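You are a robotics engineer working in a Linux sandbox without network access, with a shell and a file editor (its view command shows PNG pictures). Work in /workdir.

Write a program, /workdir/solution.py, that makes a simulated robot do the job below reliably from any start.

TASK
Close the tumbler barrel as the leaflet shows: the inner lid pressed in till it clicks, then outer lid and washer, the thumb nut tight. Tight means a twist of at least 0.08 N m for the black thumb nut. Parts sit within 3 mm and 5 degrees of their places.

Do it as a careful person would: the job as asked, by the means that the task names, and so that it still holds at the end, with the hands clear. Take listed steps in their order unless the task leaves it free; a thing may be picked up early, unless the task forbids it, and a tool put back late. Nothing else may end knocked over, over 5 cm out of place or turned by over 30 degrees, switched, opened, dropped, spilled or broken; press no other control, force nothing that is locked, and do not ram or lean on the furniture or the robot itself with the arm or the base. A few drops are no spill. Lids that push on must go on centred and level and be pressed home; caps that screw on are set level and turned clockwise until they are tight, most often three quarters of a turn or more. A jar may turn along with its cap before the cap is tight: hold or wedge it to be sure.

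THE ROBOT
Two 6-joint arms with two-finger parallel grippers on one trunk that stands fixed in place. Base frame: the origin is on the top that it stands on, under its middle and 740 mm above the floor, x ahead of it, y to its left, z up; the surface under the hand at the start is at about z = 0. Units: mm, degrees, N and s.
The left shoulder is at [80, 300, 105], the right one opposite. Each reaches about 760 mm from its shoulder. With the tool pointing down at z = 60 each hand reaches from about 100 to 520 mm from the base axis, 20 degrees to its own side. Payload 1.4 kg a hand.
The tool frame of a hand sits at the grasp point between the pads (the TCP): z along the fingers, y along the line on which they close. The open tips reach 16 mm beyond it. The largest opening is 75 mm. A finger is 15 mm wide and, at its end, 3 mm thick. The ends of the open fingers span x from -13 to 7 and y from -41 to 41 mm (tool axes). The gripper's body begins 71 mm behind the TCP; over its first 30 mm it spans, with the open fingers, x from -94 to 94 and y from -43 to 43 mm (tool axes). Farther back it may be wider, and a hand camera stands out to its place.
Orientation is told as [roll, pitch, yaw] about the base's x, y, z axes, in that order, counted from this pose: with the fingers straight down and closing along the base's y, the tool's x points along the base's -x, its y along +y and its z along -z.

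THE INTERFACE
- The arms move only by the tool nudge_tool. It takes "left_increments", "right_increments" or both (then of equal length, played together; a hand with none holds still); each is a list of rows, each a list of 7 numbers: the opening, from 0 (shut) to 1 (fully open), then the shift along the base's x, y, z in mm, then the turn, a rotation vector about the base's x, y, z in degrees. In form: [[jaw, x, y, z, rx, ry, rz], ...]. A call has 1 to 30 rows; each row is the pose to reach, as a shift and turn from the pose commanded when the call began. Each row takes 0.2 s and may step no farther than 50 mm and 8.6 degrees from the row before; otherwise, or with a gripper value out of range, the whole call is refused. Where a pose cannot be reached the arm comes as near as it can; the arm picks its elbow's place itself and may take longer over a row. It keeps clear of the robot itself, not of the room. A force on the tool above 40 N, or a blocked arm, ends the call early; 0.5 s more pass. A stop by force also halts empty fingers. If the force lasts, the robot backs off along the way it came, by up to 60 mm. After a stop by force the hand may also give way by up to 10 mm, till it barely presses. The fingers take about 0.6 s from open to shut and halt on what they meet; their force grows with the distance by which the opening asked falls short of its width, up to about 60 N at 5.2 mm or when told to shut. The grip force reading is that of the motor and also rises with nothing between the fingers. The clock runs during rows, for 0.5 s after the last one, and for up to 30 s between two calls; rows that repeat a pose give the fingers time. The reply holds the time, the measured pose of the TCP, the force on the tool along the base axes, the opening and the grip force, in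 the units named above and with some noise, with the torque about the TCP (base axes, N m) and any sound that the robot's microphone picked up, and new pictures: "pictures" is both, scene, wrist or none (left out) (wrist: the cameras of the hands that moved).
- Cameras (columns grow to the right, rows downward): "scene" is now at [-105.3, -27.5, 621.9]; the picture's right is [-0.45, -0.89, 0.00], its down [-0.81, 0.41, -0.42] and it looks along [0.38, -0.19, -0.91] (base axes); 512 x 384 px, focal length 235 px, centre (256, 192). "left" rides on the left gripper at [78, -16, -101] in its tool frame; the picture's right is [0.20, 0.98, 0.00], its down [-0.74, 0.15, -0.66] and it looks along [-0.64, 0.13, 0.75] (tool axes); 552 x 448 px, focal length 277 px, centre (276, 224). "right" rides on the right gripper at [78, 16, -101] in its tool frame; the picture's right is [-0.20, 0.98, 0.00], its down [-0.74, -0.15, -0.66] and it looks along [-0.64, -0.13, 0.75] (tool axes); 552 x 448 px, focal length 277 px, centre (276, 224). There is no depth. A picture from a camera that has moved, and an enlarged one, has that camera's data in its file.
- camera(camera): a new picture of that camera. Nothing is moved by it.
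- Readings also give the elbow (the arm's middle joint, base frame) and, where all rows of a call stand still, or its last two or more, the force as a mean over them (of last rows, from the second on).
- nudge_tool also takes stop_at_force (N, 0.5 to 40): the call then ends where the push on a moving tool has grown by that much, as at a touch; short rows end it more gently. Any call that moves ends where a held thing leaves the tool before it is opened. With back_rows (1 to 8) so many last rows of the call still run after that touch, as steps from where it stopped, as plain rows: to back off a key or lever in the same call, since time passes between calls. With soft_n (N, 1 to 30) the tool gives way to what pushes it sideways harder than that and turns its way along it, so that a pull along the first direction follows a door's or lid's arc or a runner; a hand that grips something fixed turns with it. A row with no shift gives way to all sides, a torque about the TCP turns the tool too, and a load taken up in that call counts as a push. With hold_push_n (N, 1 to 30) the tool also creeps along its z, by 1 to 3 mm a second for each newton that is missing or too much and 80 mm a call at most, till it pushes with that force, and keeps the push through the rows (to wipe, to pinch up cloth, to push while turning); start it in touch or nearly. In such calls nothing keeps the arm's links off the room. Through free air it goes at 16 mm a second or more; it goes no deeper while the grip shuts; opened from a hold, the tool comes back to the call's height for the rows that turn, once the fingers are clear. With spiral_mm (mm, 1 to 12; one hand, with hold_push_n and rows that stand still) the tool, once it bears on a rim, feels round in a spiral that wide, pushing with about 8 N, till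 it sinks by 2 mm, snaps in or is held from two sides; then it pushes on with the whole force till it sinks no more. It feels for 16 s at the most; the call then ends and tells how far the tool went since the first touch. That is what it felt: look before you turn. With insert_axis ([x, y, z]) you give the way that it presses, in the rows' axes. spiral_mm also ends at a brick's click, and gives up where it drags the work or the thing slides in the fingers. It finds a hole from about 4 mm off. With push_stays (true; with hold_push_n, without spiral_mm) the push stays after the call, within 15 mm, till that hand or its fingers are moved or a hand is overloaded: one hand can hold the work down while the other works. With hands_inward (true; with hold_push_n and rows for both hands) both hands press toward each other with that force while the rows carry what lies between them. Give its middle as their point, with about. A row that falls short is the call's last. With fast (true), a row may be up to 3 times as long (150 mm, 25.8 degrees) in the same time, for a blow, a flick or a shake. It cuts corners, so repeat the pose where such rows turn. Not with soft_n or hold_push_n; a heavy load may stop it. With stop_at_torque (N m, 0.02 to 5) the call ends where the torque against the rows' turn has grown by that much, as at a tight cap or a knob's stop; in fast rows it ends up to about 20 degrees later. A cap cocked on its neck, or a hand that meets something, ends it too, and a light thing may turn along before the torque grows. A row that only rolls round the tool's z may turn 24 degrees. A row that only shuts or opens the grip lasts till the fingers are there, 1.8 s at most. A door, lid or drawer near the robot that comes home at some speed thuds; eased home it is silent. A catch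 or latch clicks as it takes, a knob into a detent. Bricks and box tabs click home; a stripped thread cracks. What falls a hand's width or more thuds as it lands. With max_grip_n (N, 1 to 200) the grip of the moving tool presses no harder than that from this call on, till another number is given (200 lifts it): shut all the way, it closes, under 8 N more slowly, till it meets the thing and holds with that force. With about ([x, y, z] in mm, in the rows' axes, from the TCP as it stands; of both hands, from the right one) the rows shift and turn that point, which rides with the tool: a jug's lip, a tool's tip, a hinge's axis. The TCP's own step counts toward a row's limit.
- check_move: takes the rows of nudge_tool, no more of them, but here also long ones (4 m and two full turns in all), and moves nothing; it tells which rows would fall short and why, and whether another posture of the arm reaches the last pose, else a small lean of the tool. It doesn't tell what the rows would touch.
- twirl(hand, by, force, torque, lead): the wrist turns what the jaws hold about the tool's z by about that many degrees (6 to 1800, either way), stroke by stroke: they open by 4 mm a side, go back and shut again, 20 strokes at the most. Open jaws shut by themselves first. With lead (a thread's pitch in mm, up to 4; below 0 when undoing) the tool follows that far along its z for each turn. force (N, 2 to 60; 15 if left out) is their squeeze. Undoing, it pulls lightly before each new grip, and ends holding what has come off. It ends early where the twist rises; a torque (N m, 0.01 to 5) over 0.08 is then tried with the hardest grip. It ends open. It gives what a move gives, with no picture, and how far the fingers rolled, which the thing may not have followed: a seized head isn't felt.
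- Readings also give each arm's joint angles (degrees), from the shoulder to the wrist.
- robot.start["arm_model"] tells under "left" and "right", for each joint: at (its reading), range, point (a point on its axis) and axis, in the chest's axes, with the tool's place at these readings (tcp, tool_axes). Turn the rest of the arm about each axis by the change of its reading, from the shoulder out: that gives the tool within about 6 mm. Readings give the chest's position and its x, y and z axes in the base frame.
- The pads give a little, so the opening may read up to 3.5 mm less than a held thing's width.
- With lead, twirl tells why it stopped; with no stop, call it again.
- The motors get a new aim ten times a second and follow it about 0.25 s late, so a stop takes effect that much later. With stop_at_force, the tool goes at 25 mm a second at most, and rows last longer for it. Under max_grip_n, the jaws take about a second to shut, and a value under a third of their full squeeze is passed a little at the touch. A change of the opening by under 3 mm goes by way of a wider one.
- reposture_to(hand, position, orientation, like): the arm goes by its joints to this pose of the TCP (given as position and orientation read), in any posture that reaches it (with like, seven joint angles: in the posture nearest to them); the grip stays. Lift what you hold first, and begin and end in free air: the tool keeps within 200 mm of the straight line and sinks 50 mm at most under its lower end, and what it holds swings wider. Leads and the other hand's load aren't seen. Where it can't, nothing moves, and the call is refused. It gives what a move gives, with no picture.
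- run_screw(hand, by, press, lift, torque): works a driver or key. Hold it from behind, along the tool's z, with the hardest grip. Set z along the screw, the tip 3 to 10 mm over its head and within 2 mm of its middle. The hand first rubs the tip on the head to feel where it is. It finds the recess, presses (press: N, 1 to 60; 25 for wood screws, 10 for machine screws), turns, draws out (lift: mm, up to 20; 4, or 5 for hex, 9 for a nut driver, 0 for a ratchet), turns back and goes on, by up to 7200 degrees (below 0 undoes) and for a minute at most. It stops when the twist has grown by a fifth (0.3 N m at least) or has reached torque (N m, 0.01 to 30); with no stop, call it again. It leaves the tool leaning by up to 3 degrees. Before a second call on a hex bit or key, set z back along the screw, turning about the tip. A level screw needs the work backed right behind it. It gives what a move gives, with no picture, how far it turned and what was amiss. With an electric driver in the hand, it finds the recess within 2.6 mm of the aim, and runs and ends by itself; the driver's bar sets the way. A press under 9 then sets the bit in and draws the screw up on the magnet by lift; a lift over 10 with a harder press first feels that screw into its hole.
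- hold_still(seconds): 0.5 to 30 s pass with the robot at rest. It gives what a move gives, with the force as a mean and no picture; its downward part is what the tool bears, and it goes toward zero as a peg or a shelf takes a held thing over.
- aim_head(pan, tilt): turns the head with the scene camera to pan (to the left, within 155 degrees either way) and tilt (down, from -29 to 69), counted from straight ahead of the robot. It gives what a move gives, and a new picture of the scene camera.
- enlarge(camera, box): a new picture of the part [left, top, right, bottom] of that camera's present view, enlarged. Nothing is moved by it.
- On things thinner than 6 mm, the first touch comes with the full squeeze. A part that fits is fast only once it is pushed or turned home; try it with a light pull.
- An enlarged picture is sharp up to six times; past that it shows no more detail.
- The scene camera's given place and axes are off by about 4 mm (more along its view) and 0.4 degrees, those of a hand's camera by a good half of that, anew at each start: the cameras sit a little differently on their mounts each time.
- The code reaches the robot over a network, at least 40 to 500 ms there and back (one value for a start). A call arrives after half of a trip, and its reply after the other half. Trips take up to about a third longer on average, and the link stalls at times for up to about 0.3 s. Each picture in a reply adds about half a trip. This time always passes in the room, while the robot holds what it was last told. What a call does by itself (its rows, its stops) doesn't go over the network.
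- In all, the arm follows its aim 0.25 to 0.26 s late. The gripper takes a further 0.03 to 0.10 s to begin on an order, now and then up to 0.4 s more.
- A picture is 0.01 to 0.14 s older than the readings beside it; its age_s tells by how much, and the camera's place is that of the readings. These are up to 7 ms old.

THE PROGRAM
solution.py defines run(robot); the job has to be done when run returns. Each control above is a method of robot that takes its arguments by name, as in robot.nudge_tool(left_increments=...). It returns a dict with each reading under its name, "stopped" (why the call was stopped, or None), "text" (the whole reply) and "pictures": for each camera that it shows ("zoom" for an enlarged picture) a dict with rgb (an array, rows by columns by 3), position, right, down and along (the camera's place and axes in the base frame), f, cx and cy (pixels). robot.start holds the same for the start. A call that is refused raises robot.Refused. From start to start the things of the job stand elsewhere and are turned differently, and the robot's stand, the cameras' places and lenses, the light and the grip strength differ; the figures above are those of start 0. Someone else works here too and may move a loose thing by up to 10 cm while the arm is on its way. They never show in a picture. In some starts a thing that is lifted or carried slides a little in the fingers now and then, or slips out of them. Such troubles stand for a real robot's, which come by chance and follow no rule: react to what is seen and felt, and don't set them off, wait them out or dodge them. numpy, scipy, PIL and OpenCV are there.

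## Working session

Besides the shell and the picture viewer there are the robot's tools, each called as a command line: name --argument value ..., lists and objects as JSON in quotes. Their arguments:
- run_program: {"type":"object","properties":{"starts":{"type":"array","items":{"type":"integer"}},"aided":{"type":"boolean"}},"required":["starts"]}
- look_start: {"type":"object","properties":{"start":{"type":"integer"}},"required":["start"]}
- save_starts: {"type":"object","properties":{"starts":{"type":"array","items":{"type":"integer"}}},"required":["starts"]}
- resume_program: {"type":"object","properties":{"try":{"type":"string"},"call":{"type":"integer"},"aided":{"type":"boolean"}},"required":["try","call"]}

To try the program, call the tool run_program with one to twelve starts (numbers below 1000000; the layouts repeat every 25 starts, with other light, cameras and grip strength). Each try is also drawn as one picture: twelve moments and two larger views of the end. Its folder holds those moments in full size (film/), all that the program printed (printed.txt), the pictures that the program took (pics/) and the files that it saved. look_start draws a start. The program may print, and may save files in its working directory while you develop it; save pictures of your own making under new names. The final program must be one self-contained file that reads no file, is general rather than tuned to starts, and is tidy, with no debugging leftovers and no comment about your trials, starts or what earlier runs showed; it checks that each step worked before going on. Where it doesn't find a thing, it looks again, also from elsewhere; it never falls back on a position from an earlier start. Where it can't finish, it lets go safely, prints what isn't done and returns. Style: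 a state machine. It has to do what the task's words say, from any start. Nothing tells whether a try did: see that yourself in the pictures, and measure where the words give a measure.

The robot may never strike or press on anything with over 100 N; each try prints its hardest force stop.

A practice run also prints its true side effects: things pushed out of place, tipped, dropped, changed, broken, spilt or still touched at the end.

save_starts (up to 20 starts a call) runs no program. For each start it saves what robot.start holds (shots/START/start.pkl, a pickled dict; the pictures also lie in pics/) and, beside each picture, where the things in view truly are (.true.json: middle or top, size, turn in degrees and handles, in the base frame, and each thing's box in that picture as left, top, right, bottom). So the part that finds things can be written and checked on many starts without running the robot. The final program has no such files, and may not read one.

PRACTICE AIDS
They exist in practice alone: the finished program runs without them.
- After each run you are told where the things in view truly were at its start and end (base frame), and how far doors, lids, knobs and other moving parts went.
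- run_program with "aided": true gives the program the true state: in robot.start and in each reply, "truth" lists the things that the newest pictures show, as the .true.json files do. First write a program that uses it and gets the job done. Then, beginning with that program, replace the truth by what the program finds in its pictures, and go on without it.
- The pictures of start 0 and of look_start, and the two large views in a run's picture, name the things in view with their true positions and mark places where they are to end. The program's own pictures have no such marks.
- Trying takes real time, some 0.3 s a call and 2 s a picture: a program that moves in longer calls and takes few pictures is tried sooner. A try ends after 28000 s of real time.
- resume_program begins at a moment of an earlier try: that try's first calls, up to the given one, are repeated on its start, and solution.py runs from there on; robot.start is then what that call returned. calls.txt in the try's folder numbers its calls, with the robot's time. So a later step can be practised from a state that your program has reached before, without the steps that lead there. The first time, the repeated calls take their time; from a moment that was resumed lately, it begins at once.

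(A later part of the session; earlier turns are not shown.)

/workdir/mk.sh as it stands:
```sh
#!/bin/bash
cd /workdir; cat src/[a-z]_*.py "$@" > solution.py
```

```bash
cd /workdir; cat src/g_arm.py; cat devtools.py; cat mkres.py
```

```text
# ---------------------------------------------------------------- moving an arm

FULL_OPENING = 75.0
LINK_BALLS = 10
TIP = 15.0                              # the fingertips lie this far beyond the TCP
PARKED = {"left": np.array([0.0, -25, 85, 85, 0, -50]), "right": np.array([0.0, -25, 85, 85, 0, 50])}
STIFFNESS = np.array([80.0, 80.0, 80.0, 40.0, 40.0, 15.0])      # of the joints, N m per radian
# What may be amiss in the readings: six joint offsets, the wrist's sag, and a shift.
ERROR_SIZES = np.array([0.7, 1.3, 1.3, 3.5, 1.5, 3.0, 0.8, 7.0, 7.0, 4.0])
USUAL_ERRORS = np.array([0, 0, 0, 0, 0, 0, -1.8, 0, 0, 0])


class Trouble(Exception):
    """A step did not work out."""


class Arm:
    """Moves one arm by where its tool truly is: the readings are corrected by what its camera has seen."""

    def __init__(self, robot, side, room):
        self.robot, self.side, self.room = robot, side, room
        self.reading = robot.start
        self.first_joints = self.joints
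        self.opening = FULL_OPENING
        self.errors = USUAL_ERRORS.copy()
        self.margin = 40.0
        self.load = None
        self.aim = self.read_pose       # the command, counted from the last reading in free air
        self.heard = ""

    # -- readings and their errors

    def read(self, name):
        return np.array(self.reading[f"{self.side}_{name}"], float)

    @property
    def read_pose(self):
        return Rotation.from_euler("xyz", self.read("orientation"), degrees=True).as_matrix() @ DOWN, self.read("position")

    @property
    def joints(self):
        return inverse(self.side, *self.read_pose)

    def bent(self, joints, errors):
        true = joints + errors[:6]
        true[..., 3] += errors[6] * np.radians(joints[..., 1:4].sum(-1) - 180)
        return true

    def shift(self, errors):
        """The readings are about right where the arm began."""
        return (errors[7:10] + forward(self.side, self.first_joints)[1]
                - forward(self.side, self.bent(self.first_joints, errors))[1])

    def pose(self, joints=None, errors=None):
        """The true tool axes and TCP."""
        errors = self.errors if errors is None else errors
        axes, tcp, _ = forward(self.side, self.bent(self.joints if joints is None else joints, errors))
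        return axes, tcp + self.shift(errors)

    def joints_for(self, axes, tcp):
        true = inverse(self.side, axes, tcp - self.shift(self.errors))
        joints = true
        for _ in range(3):
            joints = joints + true - self.bent(joints, self.errors)
        return joints

    # -- keeping clear

    def balls(self, joints, opening=None):
        """Middles and radii of balls that cover the links (the first LINK_BALLS of them), the hand and its load."""
        axes, tcp = self.pose(joints)
        shoulder, elbow, wrist = (p[..., None, :] for p in forward(self.side, joints)[2])
        hand = hand_balls(self.side, opening or max(self.opening, float(self.read("grip_width"))))
        if self.load is not None:
            shape, held = self.load
            hand = np.vstack([hand, np.column_stack([circle(held, shape.radius - 5, 5, 8), np.full(8, 7.0)])])
        t = np.linspace(0, 1, LINK_BALLS // 2)[:, None]
        middles = [shoulder + (elbow - shoulder) * t, elbow + (wrist - elbow) * t,
                   tcp[..., None, :] + np.einsum("...ij,kj->...ki", axes, hand[:, :3])]
        return np.concatenate(middles, -2), np.r_[35, 35, 35, 45, 55, 55, 50, 45, 42, 42, hand[:, 3]]

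    def clearance(self, joints, ignore=(), opening=None, ground=True):
        """The least gap between the arm with its load and anything else, for one or many sets of joints."""
        points, radii = self.balls(np.nan_to_num(joints), opening)
        own = to_segment(points[..., LINK_BALLS:, :], points[..., :1, :], points[..., 4:5, :]) - 25 - radii[LINK_BALLS:]
        points, radii = points[..., 3:, :], radii[3:]
        distance = self.room.to_things(points, (*ignore, self.load and self.load[0]))
        other = ARM_AXIS["left" if self.side == "right" else "right"]
        distance = np.minimum(distance, to_box(points, other + [70, 0, 300], [220, 60, 300]))
        if ground:
            distance = np.minimum(distance, self.room.to_ground(points))
        return np.minimum(own.min(-1), (distance - radii).min(-1))

    def plan(self, goal, ignore=()):
        """Joints to pass on a short way to the goal that keeps clear of everything."""
        start = self.joints
        need = min(0.6 * self.margin, self.clearance(np.array([start, goal]), ignore).min() - 3)
        t = np.linspace(0, 1, 10)[:, None]

        def rate(vias, t=t):
            ends = np.concatenate([np.tile(start, (len(vias), 1, 1)), vias, np.tile(goal, (len(vias), 1, 1))], 1)
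            way = (ends[:, :-1, None] * (1 - t) + ends[:, 1:, None] * t).reshape(len(vias), -1, 6)
            gap = self.clearance(way, ignore)
            steps = np.linalg.norm(np.diff(way, axis=1) * [5, 5, 4, 3, 3, 1.5], axis=-1)
            lack = np.maximum(self.margin - gap, 0) + 8 * np.maximum(need + 2 - gap, 0)
            return (steps * (1 + 0.3 * (lack[:, 1:] + lack[:, :-1]))).sum(1), gap.min(1)

        best = np.array([start + (goal - start) * k / 3 for k in (1, 2)])
        cost, gap = (x[0] for x in rate(best[None], np.linspace(0, 1, 20)[:, None]))
        if gap > min(self.margin, need + 1 + 0.3 * self.margin * (need >= 0.6 * self.margin)):
            return [goal]
        chance = np.random.default_rng(0)
        lifted = np.array([np.r_[end[0], PARKED[self.side][1:5], end[5]] for end in (start, goal)])
        for spread in (0, 20, 12, 25, 8, 5, 12, 3, 2):
            if spread:
                vias = best + chance.normal(0, spread, (90, 2, 6)) * [1, 0.7, 0.7, 0.7, 0.5, 1.5]
            else:
                vias = np.array([start, goal]) + (lifted - [start, goal]) * chance.random((90, 2, 1))
            vias = np.clip(vias, JOINT_LOW + 1, JOINT_HIGH - 1)
            costs = rate(vias)[0]
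            if costs.min() < cost:
                best, cost = vias[costs.argmin()], costs.min()
        if rate(best[None], np.linspace(0, 1, 30)[:, None])[1][0] < need:
            raise Trouble(f"the {self.side} arm has no free way")
        return [*best, goal]

    # -- moving

    def play(self, rows, **options):
        """Runs rows of (shift, turn) and gives the reason for a stop, if any."""
        jaw = min(max(self.opening / FULL_OPENING, 0.0), 1.0)
        increments = [[jaw, *map(float, row)] for row in rows]
        self.reading = self.robot.nudge_tool(**{self.side + "_increments": increments}, **options)
        self.heard += str(self.reading.get("heard") or "")
        stopped = self.reading["stopped"]
        self.aim = self.read_pose if stopped else (turn(rows[-1][3:]) @ self.aim[0], self.aim[1] + rows[-1][:3])
        return stopped

    def poses_between(self, start, goal, pace):
        """Read poses on the straight way by the joints, a row apart; the last one is repeated."""
        for count in range(1, 200):
            axes, tcp, _ = forward(self.side, np.linspace(start, goal, count + 1))
            turns = turn_vector(axes[1:] @ axes[:-1].transpose(0, 2, 1))
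            if np.linalg.norm(np.diff(tcp, axis=0), axis=1).max() <= pace and np.linalg.norm(turns, axis=1).max() <= 7.5:
                break
        return [*zip(axes[1:], tcp[1:]), (axes[-1], tcp[-1])]

    def follow(self, poses, **options):
        """Through read poses, one a row."""
        from_axes, origin = self.read_pose
        for first in range(0, len(poses), 30):
            part = poses[first:first + 30]
            stopped = self.play([np.r_[tcp - origin, turn_vector(axes @ from_axes.T)] for axes, tcp in part], **options)
            if stopped:
                return stopped
            from_axes, origin = part[-1]
        return None

    def travel(self, goal, ignore=()):
        """To the goal, round whatever is in the way."""
        corners = [self.joints, *self.plan(goal, ignore)]
        stopped = self.follow([pose for a, b in zip(corners, corners[1:]) for pose in self.poses_between(a, b, 35)])
        if stopped:
            raise Trouble(f"the {self.side} arm was stopped on its way: {stopped}")
        if norm(self.pose()[1] - self.pose(goal)[1]) > 25:
            raise Trouble(f"the {self.side} arm fell short")
        self.aim = self.read_pose

    def set_opening(self, opening, **options):
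        self.opening = opening
        return self.play([np.zeros(6)], **options)

    def park(self):
        if np.abs(self.joints - PARKED[self.side]).max() > 4:
            if self.load is None:
                self.set_opening(4.0)
            self.travel(PARKED[self.side])

    def steps_to(self, joints, start):
        """The shift and turn from a read pose to one or many sets of joints."""
        if np.min(joint_room(joints)) < -3:
            raise Trouble(f"the {self.side} arm does not reach that far")
        axes, tcp, _ = forward(self.side, joints)
        return np.concatenate([tcp - start[1], turn_vector(axes @ start[0].T)], -1)

    def step_to(self, axes, tcp):
        """The shift and turn of the readings that take the tool to a true pose."""
        return self.steps_to(self.joints_for(axes, tcp), self.read_pose)

    def nudge(self, step, pace=12.0):
        """Changes the command by a short step, in a straight line."""
        count = int(max(norm(step[:3]) / pace, norm(step[3:]) / 5)) + 1
        stopped = self.play([step * min(k / count, 1) for k in range(1, min(count + 2, 31))])
        if stopped:
            raise Trouble(f"the {self.side} arm was stopped: {stopped}")

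    def move(self, axes, tcp, tolerance=1.5):
        """In a straight line through free air to a true pose, correcting for friction till it is met."""
        for attempt in range(9):
            step = self.step_to(axes, tcp)
            if attempt and norm(step[:3]) < tolerance and norm(step[3:]) < max(tolerance, 0.6):
                break
            if attempt > 2 and norm(step[:3]) > 4 + tolerance:
                break
            self.nudge(step * (0.8 if attempt else 1))
        if norm(self.pose()[1] - tcp) > 3 + tolerance:
            raise Trouble(f"the {self.side} arm was held up")
        self.aim = self.read_pose

    def rise(self, height, up=UP):
        """Straight up by about that much, or as far as the arm reaches."""
        axes, tcp = self.pose()
        heights = np.linspace(0, max(height, 0), 13)
        within = joint_room(self.joints_for(axes[None].repeat(13, 0), tcp + np.outer(heights, up))) > -1
        self.move(axes, tcp + up * heights[max(np.r_[within, False].argmin() - 1, 0)], 3)

    def lower(self, axes, tcp, up, stride=2.5):
        """Step by step down the line through `tcp` along `up`, till there or till the tool bears on something.
        Gives the height that is left."""
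        stalled = False
        for count in range(40):
            now_axes, before = self.pose()
            height = (before - tcp) @ up
            if height < 0.3:
                break
            down = stride if stalled else min(stride, height + 0.2)
            step = self.step_to(now_axes, before - up * down)
            self.nudge(step if stalled else step + 0.7 * self.step_to(axes, tcp + up * height))
            stalled = (before - self.pose()[1]) @ up < 0.4 * down
            if not stalled:
                self.aim = self.read_pose
            elif norm(self.aim[1] - self.read_pose[1]) > (3.5 if count > 2 else 6):
                break
        return float((self.pose()[1] - tcp) @ up)

    def leading(self, joints, force):
        """The joints to command so that the soft arm, held at these joints, pushes with this force."""
        shifts = self.pose(joints[..., None, :] + 0.01 * np.eye(6))[1] - self.pose(joints)[1][..., None, :]
        return joints + np.degrees(shifts / np.radians(0.01) / 1000 @ force / STIFFNESS)

    def push(self, force, line=None):
        """Bears with this force on what the tool touches, keeping to a line (tool axes, a point) if one is given."""
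        joints = self.joints
        if line is not None:
            way = unit(force)
            joints = self.joints_for(line[0], line[1] + way * ((self.pose()[1] - line[1]) @ way))
        self.nudge(self.steps_to(self.leading(joints, force), self.aim), 4.0)

    def sink(self, axes, tcp, up, force):
        """Pushes down the line through `tcp` till the tool goes no farther. Gives the height that is left."""
        for _ in range(12):
            before = self.pose()[1]
            self.push(-up * force, (axes, tcp))
            if (before - self.pose()[1]) @ up < 0.6 or (self.pose()[1] - tcp) @ up < -8:
                break
        return float((self.pose()[1] - tcp) @ up)

    def ease(self):
        """Takes all push away."""
        if norm(self.aim[1] - self.read_pose[1]) > 1:
            self.push(np.zeros(3))

import pickle,time,traceback,io,base64,zlib
LOGF=open('log.txt','w'); CALLS=[]; LOOKS=[]; ROB=[None]; SNAPS=[]; JOB=[None]; RESUME=None; HOOKS={}
np.set_printoptions(precision=2,suppress=True,linewidth=200)
def P(*a): print(f'[{len(CALLS)}]',*a,file=LOGF); LOGF.flush()
GN={id(v):k for k,v in list(globals().items()) if isinstance(v,Shape) or (isinstance(v,type) and v.__module__==View.__module__)}
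class Spy:
    def __init__(s,robot): s._r=robot; s.start=robot.start; s.Refused=robot.Refused; s.truth={}; ROB[0]=s
    def __getattr__(s,n):
        if n.startswith('_'): raise AttributeError(n)
        f=getattr(s._r,n)
        def g(**k):
            try: r=f(**k)
            except s.Refused as e:
                CALLS.append((n,k,{'refused':str(e)})); P('REFUSED',e); raise
            CALLS.append((n,k,{a:b for a,b in r.items() if a!='pictures'}))
            for o in r.get('truth') or []: s.truth[o['name']]=o
            if r.get('stopped'): P('STOP',r['stopped'][:200])
            if r.get('heard'): P('HEARD',r['heard'])
            if 'spiral_mm' in k: P('SPIRAL',r['text'][-400:].replace('\n',' | '))
            return r
        return g
_locate=locate
def locate(view,shape,guess,*a,**k):
    p=_locate(view,shape,guess,*a,**k)
    if view.size[0]<600 and a[0]>0:
        h=JOB[0] and JOB[0].hand
        LOOKS.append(dict(call=len(CALLS),name=GN[id(shape)],jpg=cv2.imencode('.png',view.rgb.astype(np.uint8))[1],pos=view.pos,axes=view.axes,f=view.f,centre=view.centre,blocked=np.packbits(view.blocked),guess=(guess.foot,guess.axis),args=a,fit=(p.foot,p.axis,p.support,p.seen),hand=h and (h.side,h.joints,*h.pose()),held=bool(h and h.load and h.load[0] is shape)))
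        w=p.moved(*h.pose()).foot if view.pos[2]<0 else p.foot
        P(' look',len(LOOKS)-1,GN[id(shape)],'foot',p.foot,'off',p.foot-guess.foot,f'tilt {angle(p.axis,guess.axis):.1f} sup {p.support:.2f} seen {p.seen:.2f} at',w)
    return p
def dump():
    pickle.dump(dict(calls=CALLS,looks=LOOKS,snaps=SNAPS),open('log.pkl','wb'))
def T(name):
    o=ROB[0].truth.get(name); return o and (o['centre'],o['yaw'],o['tilt'],o['foot_top_z'])
def S(h,t=''):
    a,p=h.pose(); P(t,'tcp',p,f'roll {h.joints[5]:.0f}','F',np.array(h.reading.get(h.side+'_mean force',h.read('ft_force'))),'M',h.read('ft_torque'),'w',h.read('grip_width'))
class Pk(pickle.Pickler):
    def persistent_id(s,o):
        if o is ROB[0]: return 'robot'
        if isinstance(o,dict) and 'pictures' in o: return 'reading'
        if isinstance(o,np.ndarray) and o.size>100000: return ('zeros',o.shape,str(o.dtype))
        return GN.get(id(o))
class Un(pickle.Unpickler):
    def persistent_load(s,k): return ROB[0] if k=='robot' else ROB[0].start if k=='reading' else np.zeros(k[1],k[2]) if isinstance(k,tuple) else globals()[k]
def snap(job):
    b=io.BytesIO(); Pk(b).dump(job); return base64.b64encode(zlib.compress(b.getvalue())).decode()
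DEPTH=[0]
def logged(name):
    f=getattr(Job,name)
    def g(self):
        if not DEPTH[0]:
            SNAPS.append((len(CALLS),name,snap(self)))
            P('==',name,self.todo and self.part.name,self.hand.side,f"t={self.hand.reading['t']:.0f}")
        DEPTH[0]+=1
        try:
            if name in HOOKS: HOOKS[name](self)
            r=f(self)
        except Trouble as e:
            P('TROUBLE',e); raise
        finally: DEPTH[0]-=1
        if name=='survey': P({s.name:p.foot.round(0).tolist() for s,p in self.room.parts.items()},self.room.board)
        if name=='choose': P('tilt',self.tilt,'aside',self.aside and self.aside.foot,'err',self.hand.errors)
        return r
    g.__name__=name; setattr(Job,name,g)
for n in 'survey sweep search_barrel choose pick set_aside carry insert press let_go inspect screw finish recover give_up'.split(): logged(n)
_lower=Arm.lower
def lower(s,*a,**k):
    r=_lower(s,*a,**k); S(s,f'lowered, left {r:.1f}'); return r
Arm.lower=lower
_sink=Arm.sink
def sink(s,*a,**k):
    r=_sink(s,*a,**k); S(s,f'sunk, left {r:.1f}'); return r
Arm.sink=sink
_wheel=Hand.wheel
def wheel(s,held,tg,a,b,*c,**k):
    r=_wheel(s,held,tg,a,b,*c,**k); S(s,f'wheel {a:.0f}>{b:.0f} at {yaw_of(held,tg,s.pose()[0]):.0f}')
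    if k and s.robot.truth: P(T('black thumb nut'),T('tumbler barrel')[:2],T('inner lid')[1],T('outer lid')[1])
    return r
Hand.wheel=wheel
def run(robot):
    robot=Spy(robot)
    try:
        if RESUME:
            job=JOB[0]=Un(io.BytesIO(zlib.decompress(base64.b64decode(RESUME[1])))).load()
            r=robot.hold_still(seconds=0.5)
            for h in job.hands: h.reading=r
            job.run(getattr(job,RESUME[0]))
        else:
            job=JOB[0]=Job(robot); job.run(job.survey)
    except Exception: P(traceback.format_exc()[-1200:]); print('EXC')
    dump()
# mkres.py run call [extra.py]: solution.py resumes with the job's state at that call
import pickle,sys,subprocess
S=[s for s in pickle.load(open(f'runs/{sys.argv[1]}/log.pkl','rb'))['snaps'] if s[0]==int(sys.argv[2])][-1]
open('res.py','w').write(f'RESUME=({S[1]!r},{S[2]!r})\n'); print(S[:2],len(S[2]))
subprocess.run(['./mk.sh','devtools.py','res.py']+sys.argv[3:])
```

```bash
cd /workdir; cat src/b_vision.py src/e_scene.py
```

```text
# ---------------------------------------------------------------- pictures

GREY = np.full(3, 1 / 3, np.float32)


class View:
    """A picture with its camera."""

    def __init__(self, picture):
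        self.rgb = np.asarray(picture["rgb"])[:, :, :3].astype(np.float32)
        self.pos = np.array(picture["position"], float)
        axes = np.array([picture["right"], picture["down"], picture["along"]], float)
        self.axes = Rotation.from_matrix(axes).as_matrix()
        self.f = float(picture["f"])
        self.centre = np.array([picture["cx"], picture["cy"]], float) - 0.5
        self.size = np.array(self.rgb.shape[1::-1])
        self.blocked = np.zeros(self.rgb.shape[:2], np.uint8)
        self.cache = {}

    def project(self, points):
        local = (np.asarray(points, float) - self.pos) @ self.axes.T
        return local[..., :2] / np.maximum(local[..., 2:], 1.0) * self.f + self.centre

    def depth(self, point):
        return float((np.asarray(point) - self.pos) @ self.axes[2])

    def scale(self, point):
        """Pixels per mm at a point."""
        return self.f / max(self.depth(point), 1.0)

    def ray(self, pixels):
        xy = (np.asarray(pixels, float) - self.centre) / self.f
        return np.concatenate([xy, np.ones_like(xy[..., :1])], -1) @ self.axes

    def on_level(self, pixels, z):
        ray = self.ray(pixels)
        return self.pos + ray * (z - self.pos[2]) / np.minimum(ray[..., 2:], -1e-3)

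    def box(self, point, radius):
        """The part of the picture that holds a ball, or None if it is out of view."""
        pixels = self.project(np.asarray(point) + radius * np.vstack([self.axes, -self.axes]))
        middle = (pixels.min(0) + pixels.max(0)) / 2
        if self.depth(point) < 20 or (middle < 0).any() or (middle > self.size).any():
            return None
        half = self.size * np.clip((np.ptp(pixels, axis=0) / self.size).max(), 1 / 6, 1) / 2
        middle = np.clip(middle, half, self.size - half)
        return [int(round(x)) for x in (*(middle - half), *(middle + half))]

    def shows(self, pixels, margin=2):
        index = np.clip(np.rint(pixels), 0, self.size - 1).astype(int)
        inside = ((pixels >= margin) & (pixels <= self.size - 1 - margin)).all(-1)
        return inside & (self.blocked[index[..., 1], index[..., 0]] == 0)

    def block(self, corners=(), balls=()):
        """Marks a convex body, given by its corners, and balls (x, y, z, radius) as not to be looked at."""
        if len(corners):
            cv2.fillConvexPoly(self.blocked, cv2.convexHull(np.rint(self.project(corners)).astype(np.int32)), 1)
        for ball in balls:
            if self.depth(ball[:3]) > ball[3]:
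                centre = tuple(int(round(c)) for c in np.clip(self.project(ball[:3]), -1e5, 1e5))
                cv2.circle(self.blocked, centre, int(ball[3] * self.scale(ball[:3])), 1, -1)

    def blurred(self, sigma):
        sigma = round(sigma, 1)
        if sigma not in self.cache:
            self.cache[sigma] = cv2.GaussianBlur(self.rgb, (0, 0), sigma)
        return self.cache[sigma]

    def sample(self, pixels, sigma=0.7):
        flat = np.asarray(pixels, np.float32).reshape(-1, 2)
        padded = np.zeros(((len(flat) // 1024 + 1) * 1024, 2), np.float32)
        padded[:len(flat)] = flat
        out = cv2.remap(self.blurred(sigma), padded.reshape(-1, 1024, 2), None, cv2.INTER_LINEAR,
                        borderMode=cv2.BORDER_REPLICATE)
        return out.reshape(-1, 3)[:len(flat)].reshape(np.shape(pixels)[:-1] + (3,))


def step_strength(kind, inside, outside):
    """How well the colour step across an edge agrees with the kind of edge, relative to the light."""
    step = outside - inside
    light = (outside + inside) @ GREY / 2 + 25.0
    if kind in ("any", "rim", "hole"):
        return np.sqrt(step ** 2 @ GREY) / light
    if kind in ("dark", "bright"):
        return step @ GREY / light * (1 if kind == "dark" else -1)
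    if kind in ("brass", "to brass"):
        return step[..., 2] / light * (1 if kind == "brass" else -1)
    red = (step[..., 0] - step[..., 1]) / light
    if kind == "red":
        return -red + 0.15 * np.abs(step @ GREY) / light
    if kind == "to red":
        return 0.7 * red - 0.4 * step[..., 1] / light
    warm = (step[..., 0] - step[..., 2]) / light
    return warm * (0.5 if kind == "to orange" else -0.5)


class Shape:
    """A round part. Rings are (radius, height, arc, kind of edge, weight); the arc is 'near', 'far' or
    'all' as seen by the camera. Sides are (radius, bottom, top, kind, weight); solids hide what is behind.
    The bulk is a stack of cylinders (radius, top). The face is (colour, inner radius, outer radius, height)."""

    def __init__(self, name, bulk, rings, face=None, sides=(), solids=(), slack=0.45, grip=None):
        self.name, self.bulk, self.height, self.slack = name, bulk, bulk[-1][1], slack
        (self.radius, self.shoulder), self.grip = bulk[0], grip
        self.rings, self.face, self.sides, self.solids = list(rings), face, list(sides), list(solids)

    def outline(self, eye, density=1.0):
        """Edge points seen from `eye` (part's frame): points, points a bit outside, kinds, weights, edges."""
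        bearing, distance = np.arctan2(eye[1], eye[0]), max(np.hypot(eye[0], eye[1]), 1e-6)
        points, tangents, outward, kinds, weights, edges = [], [], [], [], [], []

        def add(p, t, o, kind, weight, edge):
            points.append(p), tangents.append(t), outward.append(o)
            kinds.extend([kind] * len(p)), weights.extend([weight] * len(p)), edges.extend([edge] * len(p))

        for edge, (r, z, arc, kind, weight) in enumerate(self.rings):
            count = max(int(density * (28 + 110 * r / self.radius)), 8)
            a = (np.arange(count) + 0.5) * 2 * np.pi / count
            facing = np.cos(a) - r / distance
            a = bearing + a[{"all": a >= 0, "near": facing > 0.06, "far": facing < -0.03}[arc]]
            radial = np.stack([np.cos(a), np.sin(a), 0 * a], 1)
            add(radial * r + UP * z, np.cross(UP, radial), radial, kind, weight, edge)
        for edge, (r, z0, z1, kind, weight) in enumerate(self.sides, len(self.rings)):
            if distance > 1.15 * r:
                z = np.linspace(z0, z1, max(int(density * 14), 3))
                for a in bearing + np.arccos(r / distance) * np.array([1, -1]):
                    radial = np.tile([np.cos(a), np.sin(a), 0.0], (len(z), 1))
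                    add(radial * r + np.outer(z, UP), np.tile(UP, (len(z), 1)), radial, kind, weight, edge)
        points = np.concatenate(points)
        seen = np.ones(len(points), bool)
        ray = eye - points
        for r, z0, z1 in self.solids:
            rise = np.where(np.abs(ray[:, 2]) < 1e-6, 1e-6, ray[:, 2])
            enter, leave = np.sort([(z0 + 0.3 - points[:, 2]) / rise, (z1 - 0.3 - points[:, 2]) / rise], 0)
            nearest = -(points[:, :2] * ray[:, :2]).sum(1) / np.maximum((ray[:, :2] ** 2).sum(1), 1e-9)
            t = np.clip(nearest, np.maximum(enter, 0), np.maximum(leave, 0))
            seen &= (leave <= 0) | (np.linalg.norm(points[:, :2] + ray[:, :2] * t[:, None], axis=1) > r - 0.3)
        return (points[seen], np.concatenate(tangents)[seen], np.concatenate(outward)[seen],
                np.array(kinds)[seen], np.array(weights)[seen], np.array(edges)[seen])


class Sighting:
    """Where a round part is: the middle of its foot, its axis, and how well the picture bears that out."""

    def __init__(self, foot, axis=UP, support=0.0, seen=1.0):
        self.foot, self.axis = np.array(foot, float), unit(axis)
        self.support, self.seen = support, seen

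    def at(self, height):
        return self.foot + self.axis * height

    def moved(self, axes, origin):
        return Sighting(axes @ self.foot + origin, axes @ self.axis, self.support, self.seen)

    def within(self, axes, origin):
        return self.moved(axes.T, -axes.T @ origin)


def edge_points(view, shape, pose, density=1.0):
    """The part's edges in the picture: points, pixels, outward normals, kinds, weights, edge numbers."""
    basis = np.array([*across(pose.axis), pose.axis])
    local, tangent, outward, kinds, weights, edges = shape.outline(basis @ (view.pos - pose.foot), density)
    points = pose.foot + local @ basis
    pixels = view.project(points)
    along = view.project(points + 0.1 * tangent @ basis) - pixels
    normals = along[:, ::-1] * [1, -1] / np.maximum(np.linalg.norm(along, axis=1, keepdims=True), 1e-9)
    normals *= np.sign((normals * (view.project(points + 0.1 * outward @ basis) - pixels)).sum(1))[:, None]
    return points, pixels, normals, kinds, weights, edges


def find_edges(view, pixels, normals, kinds, reach):
    """Along each normal the best edge within `reach` pixels: its offset and its strength."""
    sigma = max(0.8, reach / 9.0)
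    pace = max(0.5, reach / 16.0)
    gap = max(int(round(1.1 * sigma / pace)), 1)
    count = int(np.ceil(reach / pace)) + gap + 1
    offsets = np.arange(-count, count + 1) * pace
    line = pixels[:, None] + offsets[None, :, None] * normals[:, None]
    side = normals[:, None, ::-1] * [1.5, -1.5]
    colours = sum(view.sample(line + k * side, sigma) for k in (-1, 0, 1)) / 3
    strength = np.zeros((len(pixels), len(offsets) - 2 * gap))
    for kind in set(kinds):
        rows = kinds == kind
        strength[rows] = step_strength(kind, colours[rows, :-2 * gap], colours[rows, 2 * gap:])
    offsets = offsets[gap + 1:-gap - 1]
    left, middle, right = strength[:, :-2], strength[:, 1:-1], strength[:, 2:]
    merit = np.where((middle >= left) & (middle >= right) & (middle > 0), middle, 0.0)
    liking = merit * np.exp(-(offsets / reach) ** 2)
    for kind, order in (("rim", 1), ("hole", -1)):
        rows = kinds == kind
        passed = np.maximum.accumulate(merit[rows, ::order], 1)
        liking[rows, 1 if order > 0 else -2::order] *= np.exp(-(passed[:, :-1] / 0.06) ** 2) + 0.02
    best = liking.argmax(1)
    rows = np.arange(len(pixels))
    a, b, c = left[rows, best], middle[rows, best], right[rows, best]
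    shift = np.clip(0.5 * (a - c) / np.minimum(a - 2 * b + c, -1e-9), -0.5, 0.5)
    return offsets[best] + shift * pace, merit[rows, best]


def fit_shape(view, shape, pose, reach=4.0, tilt_doubt=10.0, height_doubt=30.0):
    """Draws the part's edges onto those of the picture, from `reach` mm off down to a pixel."""
    start, px = pose, view.scale(pose.foot)
    fine = max(2.0, shape.slack * px)
    steps = list(np.geomspace(max(reach * px, fine), fine, 7)) + [fine, fine]
    support = seen = 0.0
    for span in steps:
        points, pixels, normals, kinds, weights, _ = edge_points(view, shape, pose)
        shown = view.shows(pixels, 3)
        if shown.sum() < 15:
            return Sighting(pose.foot, pose.axis, 0.0, 0.0)
        seen = weights[shown].sum() / weights.sum()
        points, pixels, normals, kinds, weights = (x[shown] for x in (points, pixels, normals, kinds, weights))
        offset, strength = find_edges(view, pixels, normals, kinds, span)
        u, v = across(pose.axis)
        pivot = points.mean(0)
        moves = [np.tile(e, (len(points), 1)) for e in np.eye(3)]
        moves += [np.cross(np.radians(e), points - pivot) for e in (u, v)]
        jacobian = np.stack([((view.project(points + 0.01 * m) - pixels) * normals).sum(1) * 100 for m in moves], 1)
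        lean = np.degrees(np.cross(pose.axis, start.axis))
        prior = np.zeros((3, 5))
        prior[0, :3], prior[1, 3], prior[2, 4] = start.axis / height_doubt, 1 / tilt_doubt, 1 / tilt_doubt
        wanted = np.array([(start.foot - pose.foot) @ start.axis / height_doubt,
                           lean @ u / tilt_doubt, lean @ v / tilt_doubt])
        trust = weights * np.clip(strength / 0.12, 0, 1) / (0.5 * span) ** 2
        change = np.zeros(5)
        for width in (0.7, 0.4, 0.25, 0.2):
            w = trust / (1 + ((offset - jacobian @ change) / (width * span)) ** 2) ** 2
            change = np.linalg.solve((jacobian.T * w) @ jacobian + prior.T @ prior + 1e-4 * np.eye(5),
                                     (jacobian.T * w) @ offset + prior.T @ wanted)
        rotation = turn(change[3] * u + change[4] * v)
        pose = Sighting(pivot + rotation @ (pose.foot - pivot) + change[:3], rotation @ pose.axis)
        close = np.exp(-((offset - jacobian @ change) / (0.45 * fine)) ** 2)
        support = float((weights * close * np.clip(strength / 0.06, 0, 1)).sum() / weights.sum())
    return Sighting(pose.foot, pose.axis, support, seen)


def likely_places(view, shape, pose, spread, pace, count=3, rises=(0.0,)):
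    """Slides the part's outline over its own level, `spread` mm each way; gives the best places."""
    points, pixels, normals, kinds, weights, _ = edge_points(view, shape, pose, 0.45)
    sigma = max(0.8, 0.5 * pace * view.scale(pose.foot))
    u, v = across(pose.axis)
    grid = np.arange(-spread, spread + 0.01, pace)
    sight = unit(view.pos - pose.foot)
    shifts = (grid[:, None, None] * u + grid[None, :, None] * v).reshape(-1, 3)
    shifts = np.concatenate([shifts + sight * rise for rise in rises])
    pixels = view.project(points[None] + shifts[:, None])
    inside, outside, before, after = (view.sample(pixels + 1.2 * sigma * way, sigma) for way in
                                      (-normals, normals, normals[:, ::-1] * [1, -1], normals[:, ::-1] * [-1, 1]))
    strength = -step_strength("any", before, after)
    for kind in set(kinds):
        rows = kinds == kind
        strength[:, rows] += step_strength(kind, inside[:, rows], outside[:, rows])
    shown = view.shows(pixels) * weights
    score = (np.tanh(np.maximum(strength, -0.03) / 0.12) * shown).sum(1) / (0.7 * shown.sum(1) + 0.3 * weights.sum())
    places = []
    for _ in range(count):
        best = score.argmax()
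        places.append(Sighting(pose.foot + shifts[best], pose.axis, float(score[best])))
        apart = np.cross(shifts - shifts[best], sight)
        score[np.linalg.norm(apart, axis=1) < 2.5 * pace] = -9
    return places


def circle(pose, radius, height, count=24):
    u, v = across(pose.axis)
    a = np.arange(count)[:, None] * 2 * np.pi / count
    return pose.at(height) + radius * (np.cos(a) * u + np.sin(a) * v)


def right_colour(view, shape, pose):
    """Whether the part's face has the colour that it should have."""
    if shape.face is None:
        return True
    colour, inner, outer, height = shape.face
    pixels = view.project(np.concatenate([circle(pose, r, height) for r in np.linspace(inner, outer, 3)]))
    pixels = pixels[view.shows(pixels)]
    if len(pixels) < 6:
        return True
    red, green, blue = face = np.median(view.sample(pixels), 0)
    around = np.percentile(view.sample(view.project(circle(pose, shape.radius + 6, 0))).mean(-1), 70)
    tint = (face.max() - face.min()) / (face.mean() + 25)
    if colour == "black":
        return face.mean() < 0.75 * around and tint < 0.25
    if colour == "steel":
        return tint < 0.25
    return (red + green) / 2 - blue > 0.12 * face.mean() or face.min() > 235


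def locate(view, shape, guess, spread, tilt_doubt=10.0, height_doubt=30.0, rises=(0.0,)):
    """The part within `spread` mm of the guess. A part that may lean is also tried at steep angles."""
    pace = min(max(spread / 14, 0.8), 0.12 * shape.radius + 1)
    places = likely_places(view, shape, guess, spread, pace, 3, rises) if spread > 1 else [guess]
    found = []
    for place in places:
        for _ in range(1 + (spread > 1)):
            place = fit_shape(view, shape, place, max(1.5 * pace, 0.1 * shape.radius), tilt_doubt, height_doubt)
            if place.support > 0.75 and right_colour(view, shape, place):
                return place
            found.append(place)
    if tilt_doubt > 15:
        for lean in (0.3, 0.8):
            for axis in circle(Sighting([0, 0, 0], guess.axis), lean, 1, 6):
                start = Sighting(places[0].at(shape.shoulder / 2) - unit(axis) * shape.shoulder / 2, axis)
                start = likely_places(view, shape, start, 0.4 * shape.radius, pace, 1)[0]
                found.append(fit_shape(view, shape, start, 1.5 * pace + 1, tilt_doubt, height_doubt))
    found = [pose for pose in found if right_colour(view, shape, pose)]
    return max(found, key=lambda pose: pose.support * min(2 * pose.seen, 1), default=Sighting(guess.foot, guess.axis))

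# ---------------------------------------------------------------- finding things with the head camera

# Brightness of the leaflet's printed face in cells of 15 mm, from the top left.
LEAFLET_PRINT = np.array([[float(cell) for cell in row] for row in """
    9887668878777766799999999999 9887777788877777789999999999 8899973689987768998766999868
    8999975899987779998777999878 8853369999889998767899999999 8610017997568997545799987999
    8500006984337997555899987999 8500016983336996444798877888 8511227984346987334787776778
    8610127984447987334887766777 7875578898678888756877766677 6688852799976888887767667788
    7888876898741478889986568888 8886799997553557889854445788 8887789897344447888644344588
    8876678886011117888543034588 8854568886111127888543234588 7843358886111127888644444688
    7853358888310148888864446888 6766677777766677777877677777""".split()], np.float32)
WORK_AREA = np.array([[-90.0, -590.0], [710.0, 410.0]])
BOARD_HALF, BOARD_TOP = np.array([115.0, 100.0]), 9.0
RIB_PLACE, RIB_TOP = np.array([50.0, 55.0]), 17.0      # the washer lies ready on a rib across the board


def grid(*ranges):
    return np.stack(np.meshgrid(*ranges, indexing="ij"), -1).reshape(-1, len(ranges))


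def laid_out(points, places):
    """Points of a thing's own frame in the base frame, for each of its places (x, y, yaw)."""
    return np.einsum("nij,kj->nki", spin(2, places[:, 2]), points) + (places * [1, 1, 0])[:, None]


def best_place(score, places, pace):
    """The place (x, y, yaw) that scores best among those given, refined by ever smaller steps."""
    scores = np.concatenate([score(chunk, True) for chunk in np.array_split(places, len(places) // 3000 + 1)])
    found = []
    for place in places[np.argsort(-scores)[:6]]:
        for size in (1, 0.6, 0.35, 0.2, 0.1, 0.05):
            near = place + grid(*[np.linspace(-1, 1, 5)] * 3) * pace * size
            fine = score(near, False)
            place = near[fine.argmax()]
        found.append((float(fine.max()), tuple(place)))
    merit, place = max(found)
    return np.array(place), merit


def find_leaflet(view):
    """The leaflet's place (x, y, yaw), or None."""
    def score(places, coarse):
        cell = 30.0 if coarse else 15.0
        wanted = cv2.resize(LEAFLET_PRINT, None, fx=15 / cell, fy=15 / cell, interpolation=cv2.INTER_AREA).ravel()
        up, sideways = grid(np.arange(300 - cell / 2, 0, -cell), np.arange(-210 + cell / 2, 210, cell)).T
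        pixels = view.project(laid_out(np.stack([sideways, 0.5 * up - 96.5, 0.866 * up], 1), places))
        shown = view.shows(pixels)
        count = np.maximum(shown.sum(1, keepdims=True), 1)
        a, b = view.sample(pixels, view.f * cell / 1900).mean(-1) * shown, wanted * shown
        a, b = ((x - x.sum(1, keepdims=True) / count) * shown for x in (a, b))
        return (a * b).sum(1) / np.sqrt((a * a).sum(1) * (b * b).sum(1) + 1e3) * np.sqrt(shown.mean(1))

    places = grid(np.arange(100, 700, 25.0), np.arange(-500, 500, 25.0), np.arange(-180, 180, 10.0))
    facing = (spin(2, places[:, 2])[:, :2, 1] * (places[:, :2] - view.pos[:2])).sum(1) > -100
    place, merit = best_place(score, places[facing], np.array([20.0, 20.0, 8.0]))
    return place if merit > 0.6 else None


def stitch(whole, tiles):
    """One sharp picture out of enlarged tiles, with the whole picture filling in around them."""
    gain = tiles[0]["f"] / whole["f"]
    rgb = cv2.resize(np.asarray(whole["rgb"], np.float32), None, fx=gain, fy=gain, interpolation=cv2.INTER_LINEAR)
    for tile in tiles:
        sharp = np.asarray(tile["rgb"], np.float32)
        left, top = (max(int(round(whole[c] * gain - tile[c])), 0) for c in ("cx", "cy"))
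        region = rgb[top:top + sharp.shape[0], left:left + sharp.shape[1]]
        sharp = sharp[:region.shape[0], :region.shape[1]]
        region[:] = sharp * np.median((region + 1) / (cv2.GaussianBlur(sharp, (0, 0), gain / 2) + 1), (0, 1))
    return View(dict(whole, rgb=rgb, f=tiles[0]["f"], cx=whole["cx"] * gain, cy=whole["cy"] * gain))


def find_board(view):
    """The wooden board's place (x, y, yaw), or None."""
    along = np.linspace(-0.85, 0.85, 7)
    outward = np.repeat([[1, 0], [-1, 0], [0, 1], [0, -1]], len(along), 0)
    edge = (outward + np.abs(outward[:, ::-1]) * np.tile(along, 4)[:, None]) * BOARD_HALF

    def warmth(places, offset):
        points = np.column_stack([edge + outward * offset, np.full(len(edge), BOARD_TOP - 2)])
        pixels = view.project(laid_out(points, places))
        colour = view.sample(pixels, max(0.4 * abs(offset), 1.0))
        return np.where(view.shows(pixels), (colour[..., 0] - colour[..., 2]) / (colour.mean(-1) + 25), np.nan)

    def score(places, coarse):
        steps = [warmth(places, -offset) - warmth(places, offset) for offset in ((16,) if coarse else (2.5, 6, 12))]
        return np.nan_to_num(np.clip(np.array(steps) / 0.3, -1, 1), nan=0.2).mean((0, 2))

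    places = grid(*(np.arange(low + 60, high - 60, 16.0) for low, high in WORK_AREA.T), np.arange(0, 180, 10.0))
    place, merit = best_place(score, places, np.array([12.0, 12.0, 6.0]))
    return place if merit > 0.4 else None


def candidates(view, shape):
    """Sightings of what may be the part, anywhere in the work area, the likeliest first."""
    places = []
    for x, y in grid(*(np.arange(low + 40, high, 80.0) for low, high in WORK_AREA.T)):
        pixels = view.project(grid(*[np.arange(-44, 45, 4.0)] * 2, [0]) + [x, y, 4])
        colours = view.sample(pixels[view.shows(pixels)], 1.5)
        if len(colours) > 20 and np.ptp(colours, axis=0).max() > 0.3 * np.median(colours):
            places += likely_places(view, shape, Sighting([x, y, 4]), 40, 0.08 * shape.radius + 1.4, 3)
    found = []
    for place in sorted(places, key=lambda p: -p.support)[:12]:
        if all(norm((place.foot - other.foot)[:2]) > 0.7 * shape.radius for other in found):
            found.append(locate(view, shape, place, 0, 0.3 if shape.grip is None else 10 if found else 20, 8))
    return sorted(found, key=lambda pose: -pose.support * min(1.5 * pose.seen, 1))
```

```bash
cd /workdir; for s in 3 9 11 13 20 21; do echo "#### $s"; grep -E "==|TROUBLE|STOP|HEARD" runs/014_start$s/log.txt | cut -c1-110 | awk '{printf "%s | ", $0} END {print ""}' | sed 's/== //g; s/right/R/g; s/left/L/g' | cut -c1-2600; done
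```

```text
#### 3
[0] survey inner lid R t=0 | [18] choose inner lid R t=11 | [26] choose inner lid R t=47 | [26] pick inner lid R t=47 | [38] carry inner lid R t=63 | [43] insert inner lid R t=70 | [61] HEARD snap | [63] press inner lid R t=90 | [63] let_go inner lid R t=90 | [67] inspect inner lid R t=96 | [69] choose outer lid R t=96 | [69] pick outer lid R t=96 | [81] carry outer lid R t=112 | [86] insert outer lid R t=120 | [107] let_go outer lid R t=141 | [111] inspect outer lid R t=146 | [113] choose washer R t=146 | [113] TROUBLE the washer cannot be brought to the barrel | [113] recover washer R t=146 | [113] survey washer R t=146 | [139] sweep washer R t=153 | [213] choose washer L t=274 | [215] pick washer R t=236 | [218] TROUBLE the washer is not where it was | [218] recover washer R t=289 | [218] survey washer R t=289 | [244] sweep washer R t=296 | [298] choose washer L t=388 | [300] pick washer R t=382 | [303] TROUBLE the washer is not where it was | [303] recover washer R t=402 | [303] survey washer R t=402 | [329] sweep washer R t=408 | [395] choose washer L t=513 | [397] pick washer R t=496 | [400] TROUBLE the washer is not where it was | [400] recover washer R t=527 | [400] survey washer R t=527 | [426] sweep washer R t=534 | [487] choose washer L t=630 | [489] pick washer R t=620 | [502] TROUBLE the fingers missed the washer | [502] recover washer R t=653 | [505] survey washer R t=657 | [515] choose washer R t=661 | [515] pick washer R t=661 | [526] carry washer R t=682 | [531] insert washer R t=691 | [547] let_go washer R t=706 | [551] inspect washer R t=711 | [553] choose thumb nut R t=711 | [553] pick thumb nut R t=711 | [572] carry thumb nut R t=735 | [577] insert thumb nut R t=746 | [598] screw thumb nut R t=765 | [742] STOP stopped in row 3 (R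 hand): the torque grew by the amount asked; the commanded pose is now the m | [752] STOP stopped in row 3 (R hand): the torque grew by the amount asked; the commanded pose is now the m | [753] let_go thumb nut R t=1077 | [754] inspect thumb nut R t=1078 | [756] finish [] R t=1078 | 
#### 9
[0] survey inner lid R t=0 | [10] choose inner lid R t=11 | [18] choose inner lid R t=47 | [18] pick inner lid R t=47 | [30] carry inner lid R t=66 | [35] insert inner lid R t=75 | [48] press inner lid R t=92 | [51] HEARD snap | [51] let_go inner lid R t=97 | [54] inspect inner lid R t=103 | [56] choose outer lid R t=103 | [56] pick outer lid R t=103 | [59] TROUBLE the outer lid is not where it was | [59] recover outer lid R t=111 | [59] survey outer lid R t=111 | [67] choose outer lid R t=117 | [67] pick outer lid R t=117 | [83] carry outer lid R t=151 | [88] insert outer lid R t=162 | [110] let_go outer lid R t=192 | [113] inspect outer lid R t=197 | [115] choose washer R t=197 | [115] TROUBLE the washer cannot be brought to the barrel | [115] recover washer R t=197 | [115] survey washer R t=197 | [141] sweep washer R t=206 | [144] choose washer R t=243 | [144] pick washer R t=243 | [156] carry washer R t=263 | [161] insert washer R t=272 | [175] let_go washer R t=290 | [178] inspect washer R t=295 | [180] choose thumb nut R t=295 | [180] pick thumb nut R t=295 | [198] carry thumb nut R t=324 | [203] insert thumb nut R t=334 | [242] screw thumb nut R t=383 | [375] STOP stopped in row 23 (R hand): the torque grew by the amount asked; the commanded pose is now the  | [385] STOP stopped in row 3 (R hand): the torque grew by the amount asked; the commanded pose is now the m | [386] let_go thumb nut R t=718 | [387] inspect thumb nut R t=719 | [389] finish [] R t=719 | 
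#### 11
[0] survey inner lid R t=0 | [10] choose inner lid R t=10 | [19] choose inner lid R t=42 | [19] pick inner lid R t=42 | [37] carry inner lid R t=65 | [42] insert inner lid R t=72 | [61] press inner lid R t=92 | [63] HEARD snap | [63] let_go inner lid R t=94 | [67] inspect inner lid R t=100 | [69] choose outer lid R t=100 | [69] pick outer lid R t=100 | [81] carry outer lid R t=118 | [86] insert outer lid R t=127 | [101] let_go outer lid R t=143 | [105] inspect outer lid R t=148 | [107] choose washer R t=148 | [107] TROUBLE the washer cannot be brought to the barrel | [107] recover washer R t=148 | [107] survey washer R t=148 | [125] choose washer R t=155 | [125] TROUBLE the washer cannot be brought to the barrel | [125] recover washer R t=155 | [125] survey washer R t=155 | [149] sweep washer R t=155 | [151] choose washer R t=200 | [151] pick washer R t=200 | [154] choose washer R t=206 | [154] pick washer R t=206 | [165] carry washer R t=217 | [170] insert washer R t=224 | [183] let_go washer R t=237 | [186] inspect washer R t=241 | [188] choose thumb nut R t=241 | [188] pick thumb nut R t=241 | [202] carry thumb nut R t=260 | [207] insert thumb nut R t=268 | [229] screw thumb nut R t=290 | [369] STOP stopped in row 23 (R hand): the torque grew by the amount asked; the commanded pose is now the  | [377] STOP stopped in row 3 (R hand): the torque grew by the amount asked; the commanded pose is now the m | [378] let_go thumb nut R t=588 | [379] inspect thumb nut R t=589 | [381] finish [] R t=589 | 
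#### 13
[0] survey inner lid R t=0 | [11] choose inner lid R t=10 | [22] choose inner lid R t=54 | [22] pick inner lid R t=54 | [34] carry inner lid R t=74 | [37] TROUBLE the barrel is not where it was | [37] recover inner lid R t=77 | [37] survey inner lid R t=77 | [45] carry inner lid R t=82 | [50] insert inner lid R t=100 | [69] press inner lid R t=121 | [71] HEARD snap | [71] let_go inner lid R t=124 | [75] inspect inner lid R t=130 | [77] choose outer lid R t=130 | [77] pick outer lid R t=130 | [88] carry outer lid R t=146 | [93] insert outer lid R t=155 | [110] let_go outer lid R t=173 | [113] inspect outer lid R t=177 | [115] choose washer R t=177 | [115] TROUBLE the washer cannot be brought to the barrel | [115] recover washer R t=177 | [115] survey washer R t=177 | [124] choose washer R t=186 | [124] TROUBLE the washer cannot be brought to the barrel | [124] recover washer R t=186 | [124] survey washer R t=186 | [148] sweep washer R t=186 | [167] choose washer R t=252 | [167] pick washer R t=252 | [178] carry washer R t=272 | [183] insert washer R t=281 | [205] let_go washer R t=304 | [208] inspect washer R t=310 | [210] choose thumb nut R t=310 | [210] pick thumb nut R t=310 | [222] carry thumb nut R t=326 | [227] insert thumb nut R t=333 | [243] screw thumb nut R t=349 | [395] STOP stopped in row 3 (R hand): the torque grew by the amount asked; the commanded pose is now the m | [404] STOP stopped in row 24 (R hand): the torque grew by the amount asked; the commanded pose is now the  | [413] STOP stopped in row 3 (R hand): the torque grew by the amount asked; the commanded pose is now the m | [414] let_go thumb nut R t=702 | [415] inspect thumb nut R t=703 | [417] finish [] R t=703 | 
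#### 20
[0] survey inner lid R t=0 | [11] choose inner lid R t=10 | [19] choose inner lid L t=42 | [19] pick inner lid L t=42 | [32] carry inner lid L t=56 | [37] insert inner lid L t=63 | [50] press inner lid L t=76 | [52] HEARD snap | [52] let_go inner lid L t=78 | [55] inspect inner lid L t=82 | [57] choose outer lid L t=82 | [57] pick outer lid L t=82 | [74] carry outer lid L t=103 | [79] insert outer lid L t=114 | [93] let_go outer lid L t=128 | [96] inspect outer lid L t=132 | [98] choose washer L t=132 | [98] TROUBLE the washer cannot be brought to the barrel | [98] recover washer L t=132 | [98] survey washer L t=132 | [117] choose washer L t=137 | [117] TROUBLE the washer cannot be brought to the barrel | [117] recover washer L t=137 | [117] survey washer L t=137 | [142] sweep washer L t=137 | [145] choose washer L t=178 | [145] TROUBLE there is no place to set the washer down | [145] recover washer L t=178 | [145] survey washer L t=178 | [156] choose washer L t=186 | [156] TROUBLE there is no place to set the washer down | [156] recover washer L t=186 | [156] survey washer L t=186 | [163] choose washer L t=186 | [163] TROUBLE the washer cannot be brought to the barrel | [163] recover washer L t=186 | [163] survey washer L t=186 | [188] sweep washer L t=186 | [190] choose washer L t=234 | [194] TROUBLE the R hand's camera does not find the parts | [194] recover washer R t=244 | [195] survey washer R t=245 | [204] choose washer R t=245 | [206] TROUBLE the R hand's camera does not find the parts | [206] recover washer R t=257 | [207] survey washer R t=258 | [216] choose washer R t=258 | [218] TROUBLE the R hand's camera does not find the parts | [218] give_up washer R t=271 | [219] finish washer R t=272 | 
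#### 21
[0] survey inner lid R t=0 | [28] choose inner lid R t=10 | [36] choose inner lid R t=59 | [36] pick inner lid R t=59 | [49] carry inner lid R t=81 | [54] insert inner lid R t=88 | [103] HEARD snap | [105] press inner lid R t=150 | [105] let_go inner lid R t=150 | [109] inspect inner lid R t=157 | [111] choose outer lid R t=157 | [111] pick outer lid R t=157 | [127] carry outer lid R t=179 | [127] set_aside outer lid R t=179 | [138] choose outer lid R t=196 | [138] pick outer lid R t=196 | [150] carry outer lid R t=210 | [155] insert outer lid R t=220 | [175] let_go outer lid R t=244 | [178] inspect outer lid R t=249 | [180] survey washer R t=249 | [204] choose washer R t=256 | [204] pick washer R t=256 | [219] carry washer R t=303 | [224] insert washer R t=311 | [244] let_go washer R t=334 | [248] inspect washer R t=340 | [250] choose thumb nut R t=340 | [250] pick thumb nut R t=340 | [272] carry thumb nut R t=369 | [277] insert thumb nut R t=375 | [293] screw thumb nut R t=393 | [444] STOP stopped in row 3 (R hand): the torque grew by the amount asked; the commanded pose is now the m | [451] STOP stopped in row 3 (R hand): the torque grew by the amount asked; the commanded pose is now the m | [452] let_go thumb nut R t=728 | [453] inspect thumb nut R t=730 | [455] finish [] R t=730 | 
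```

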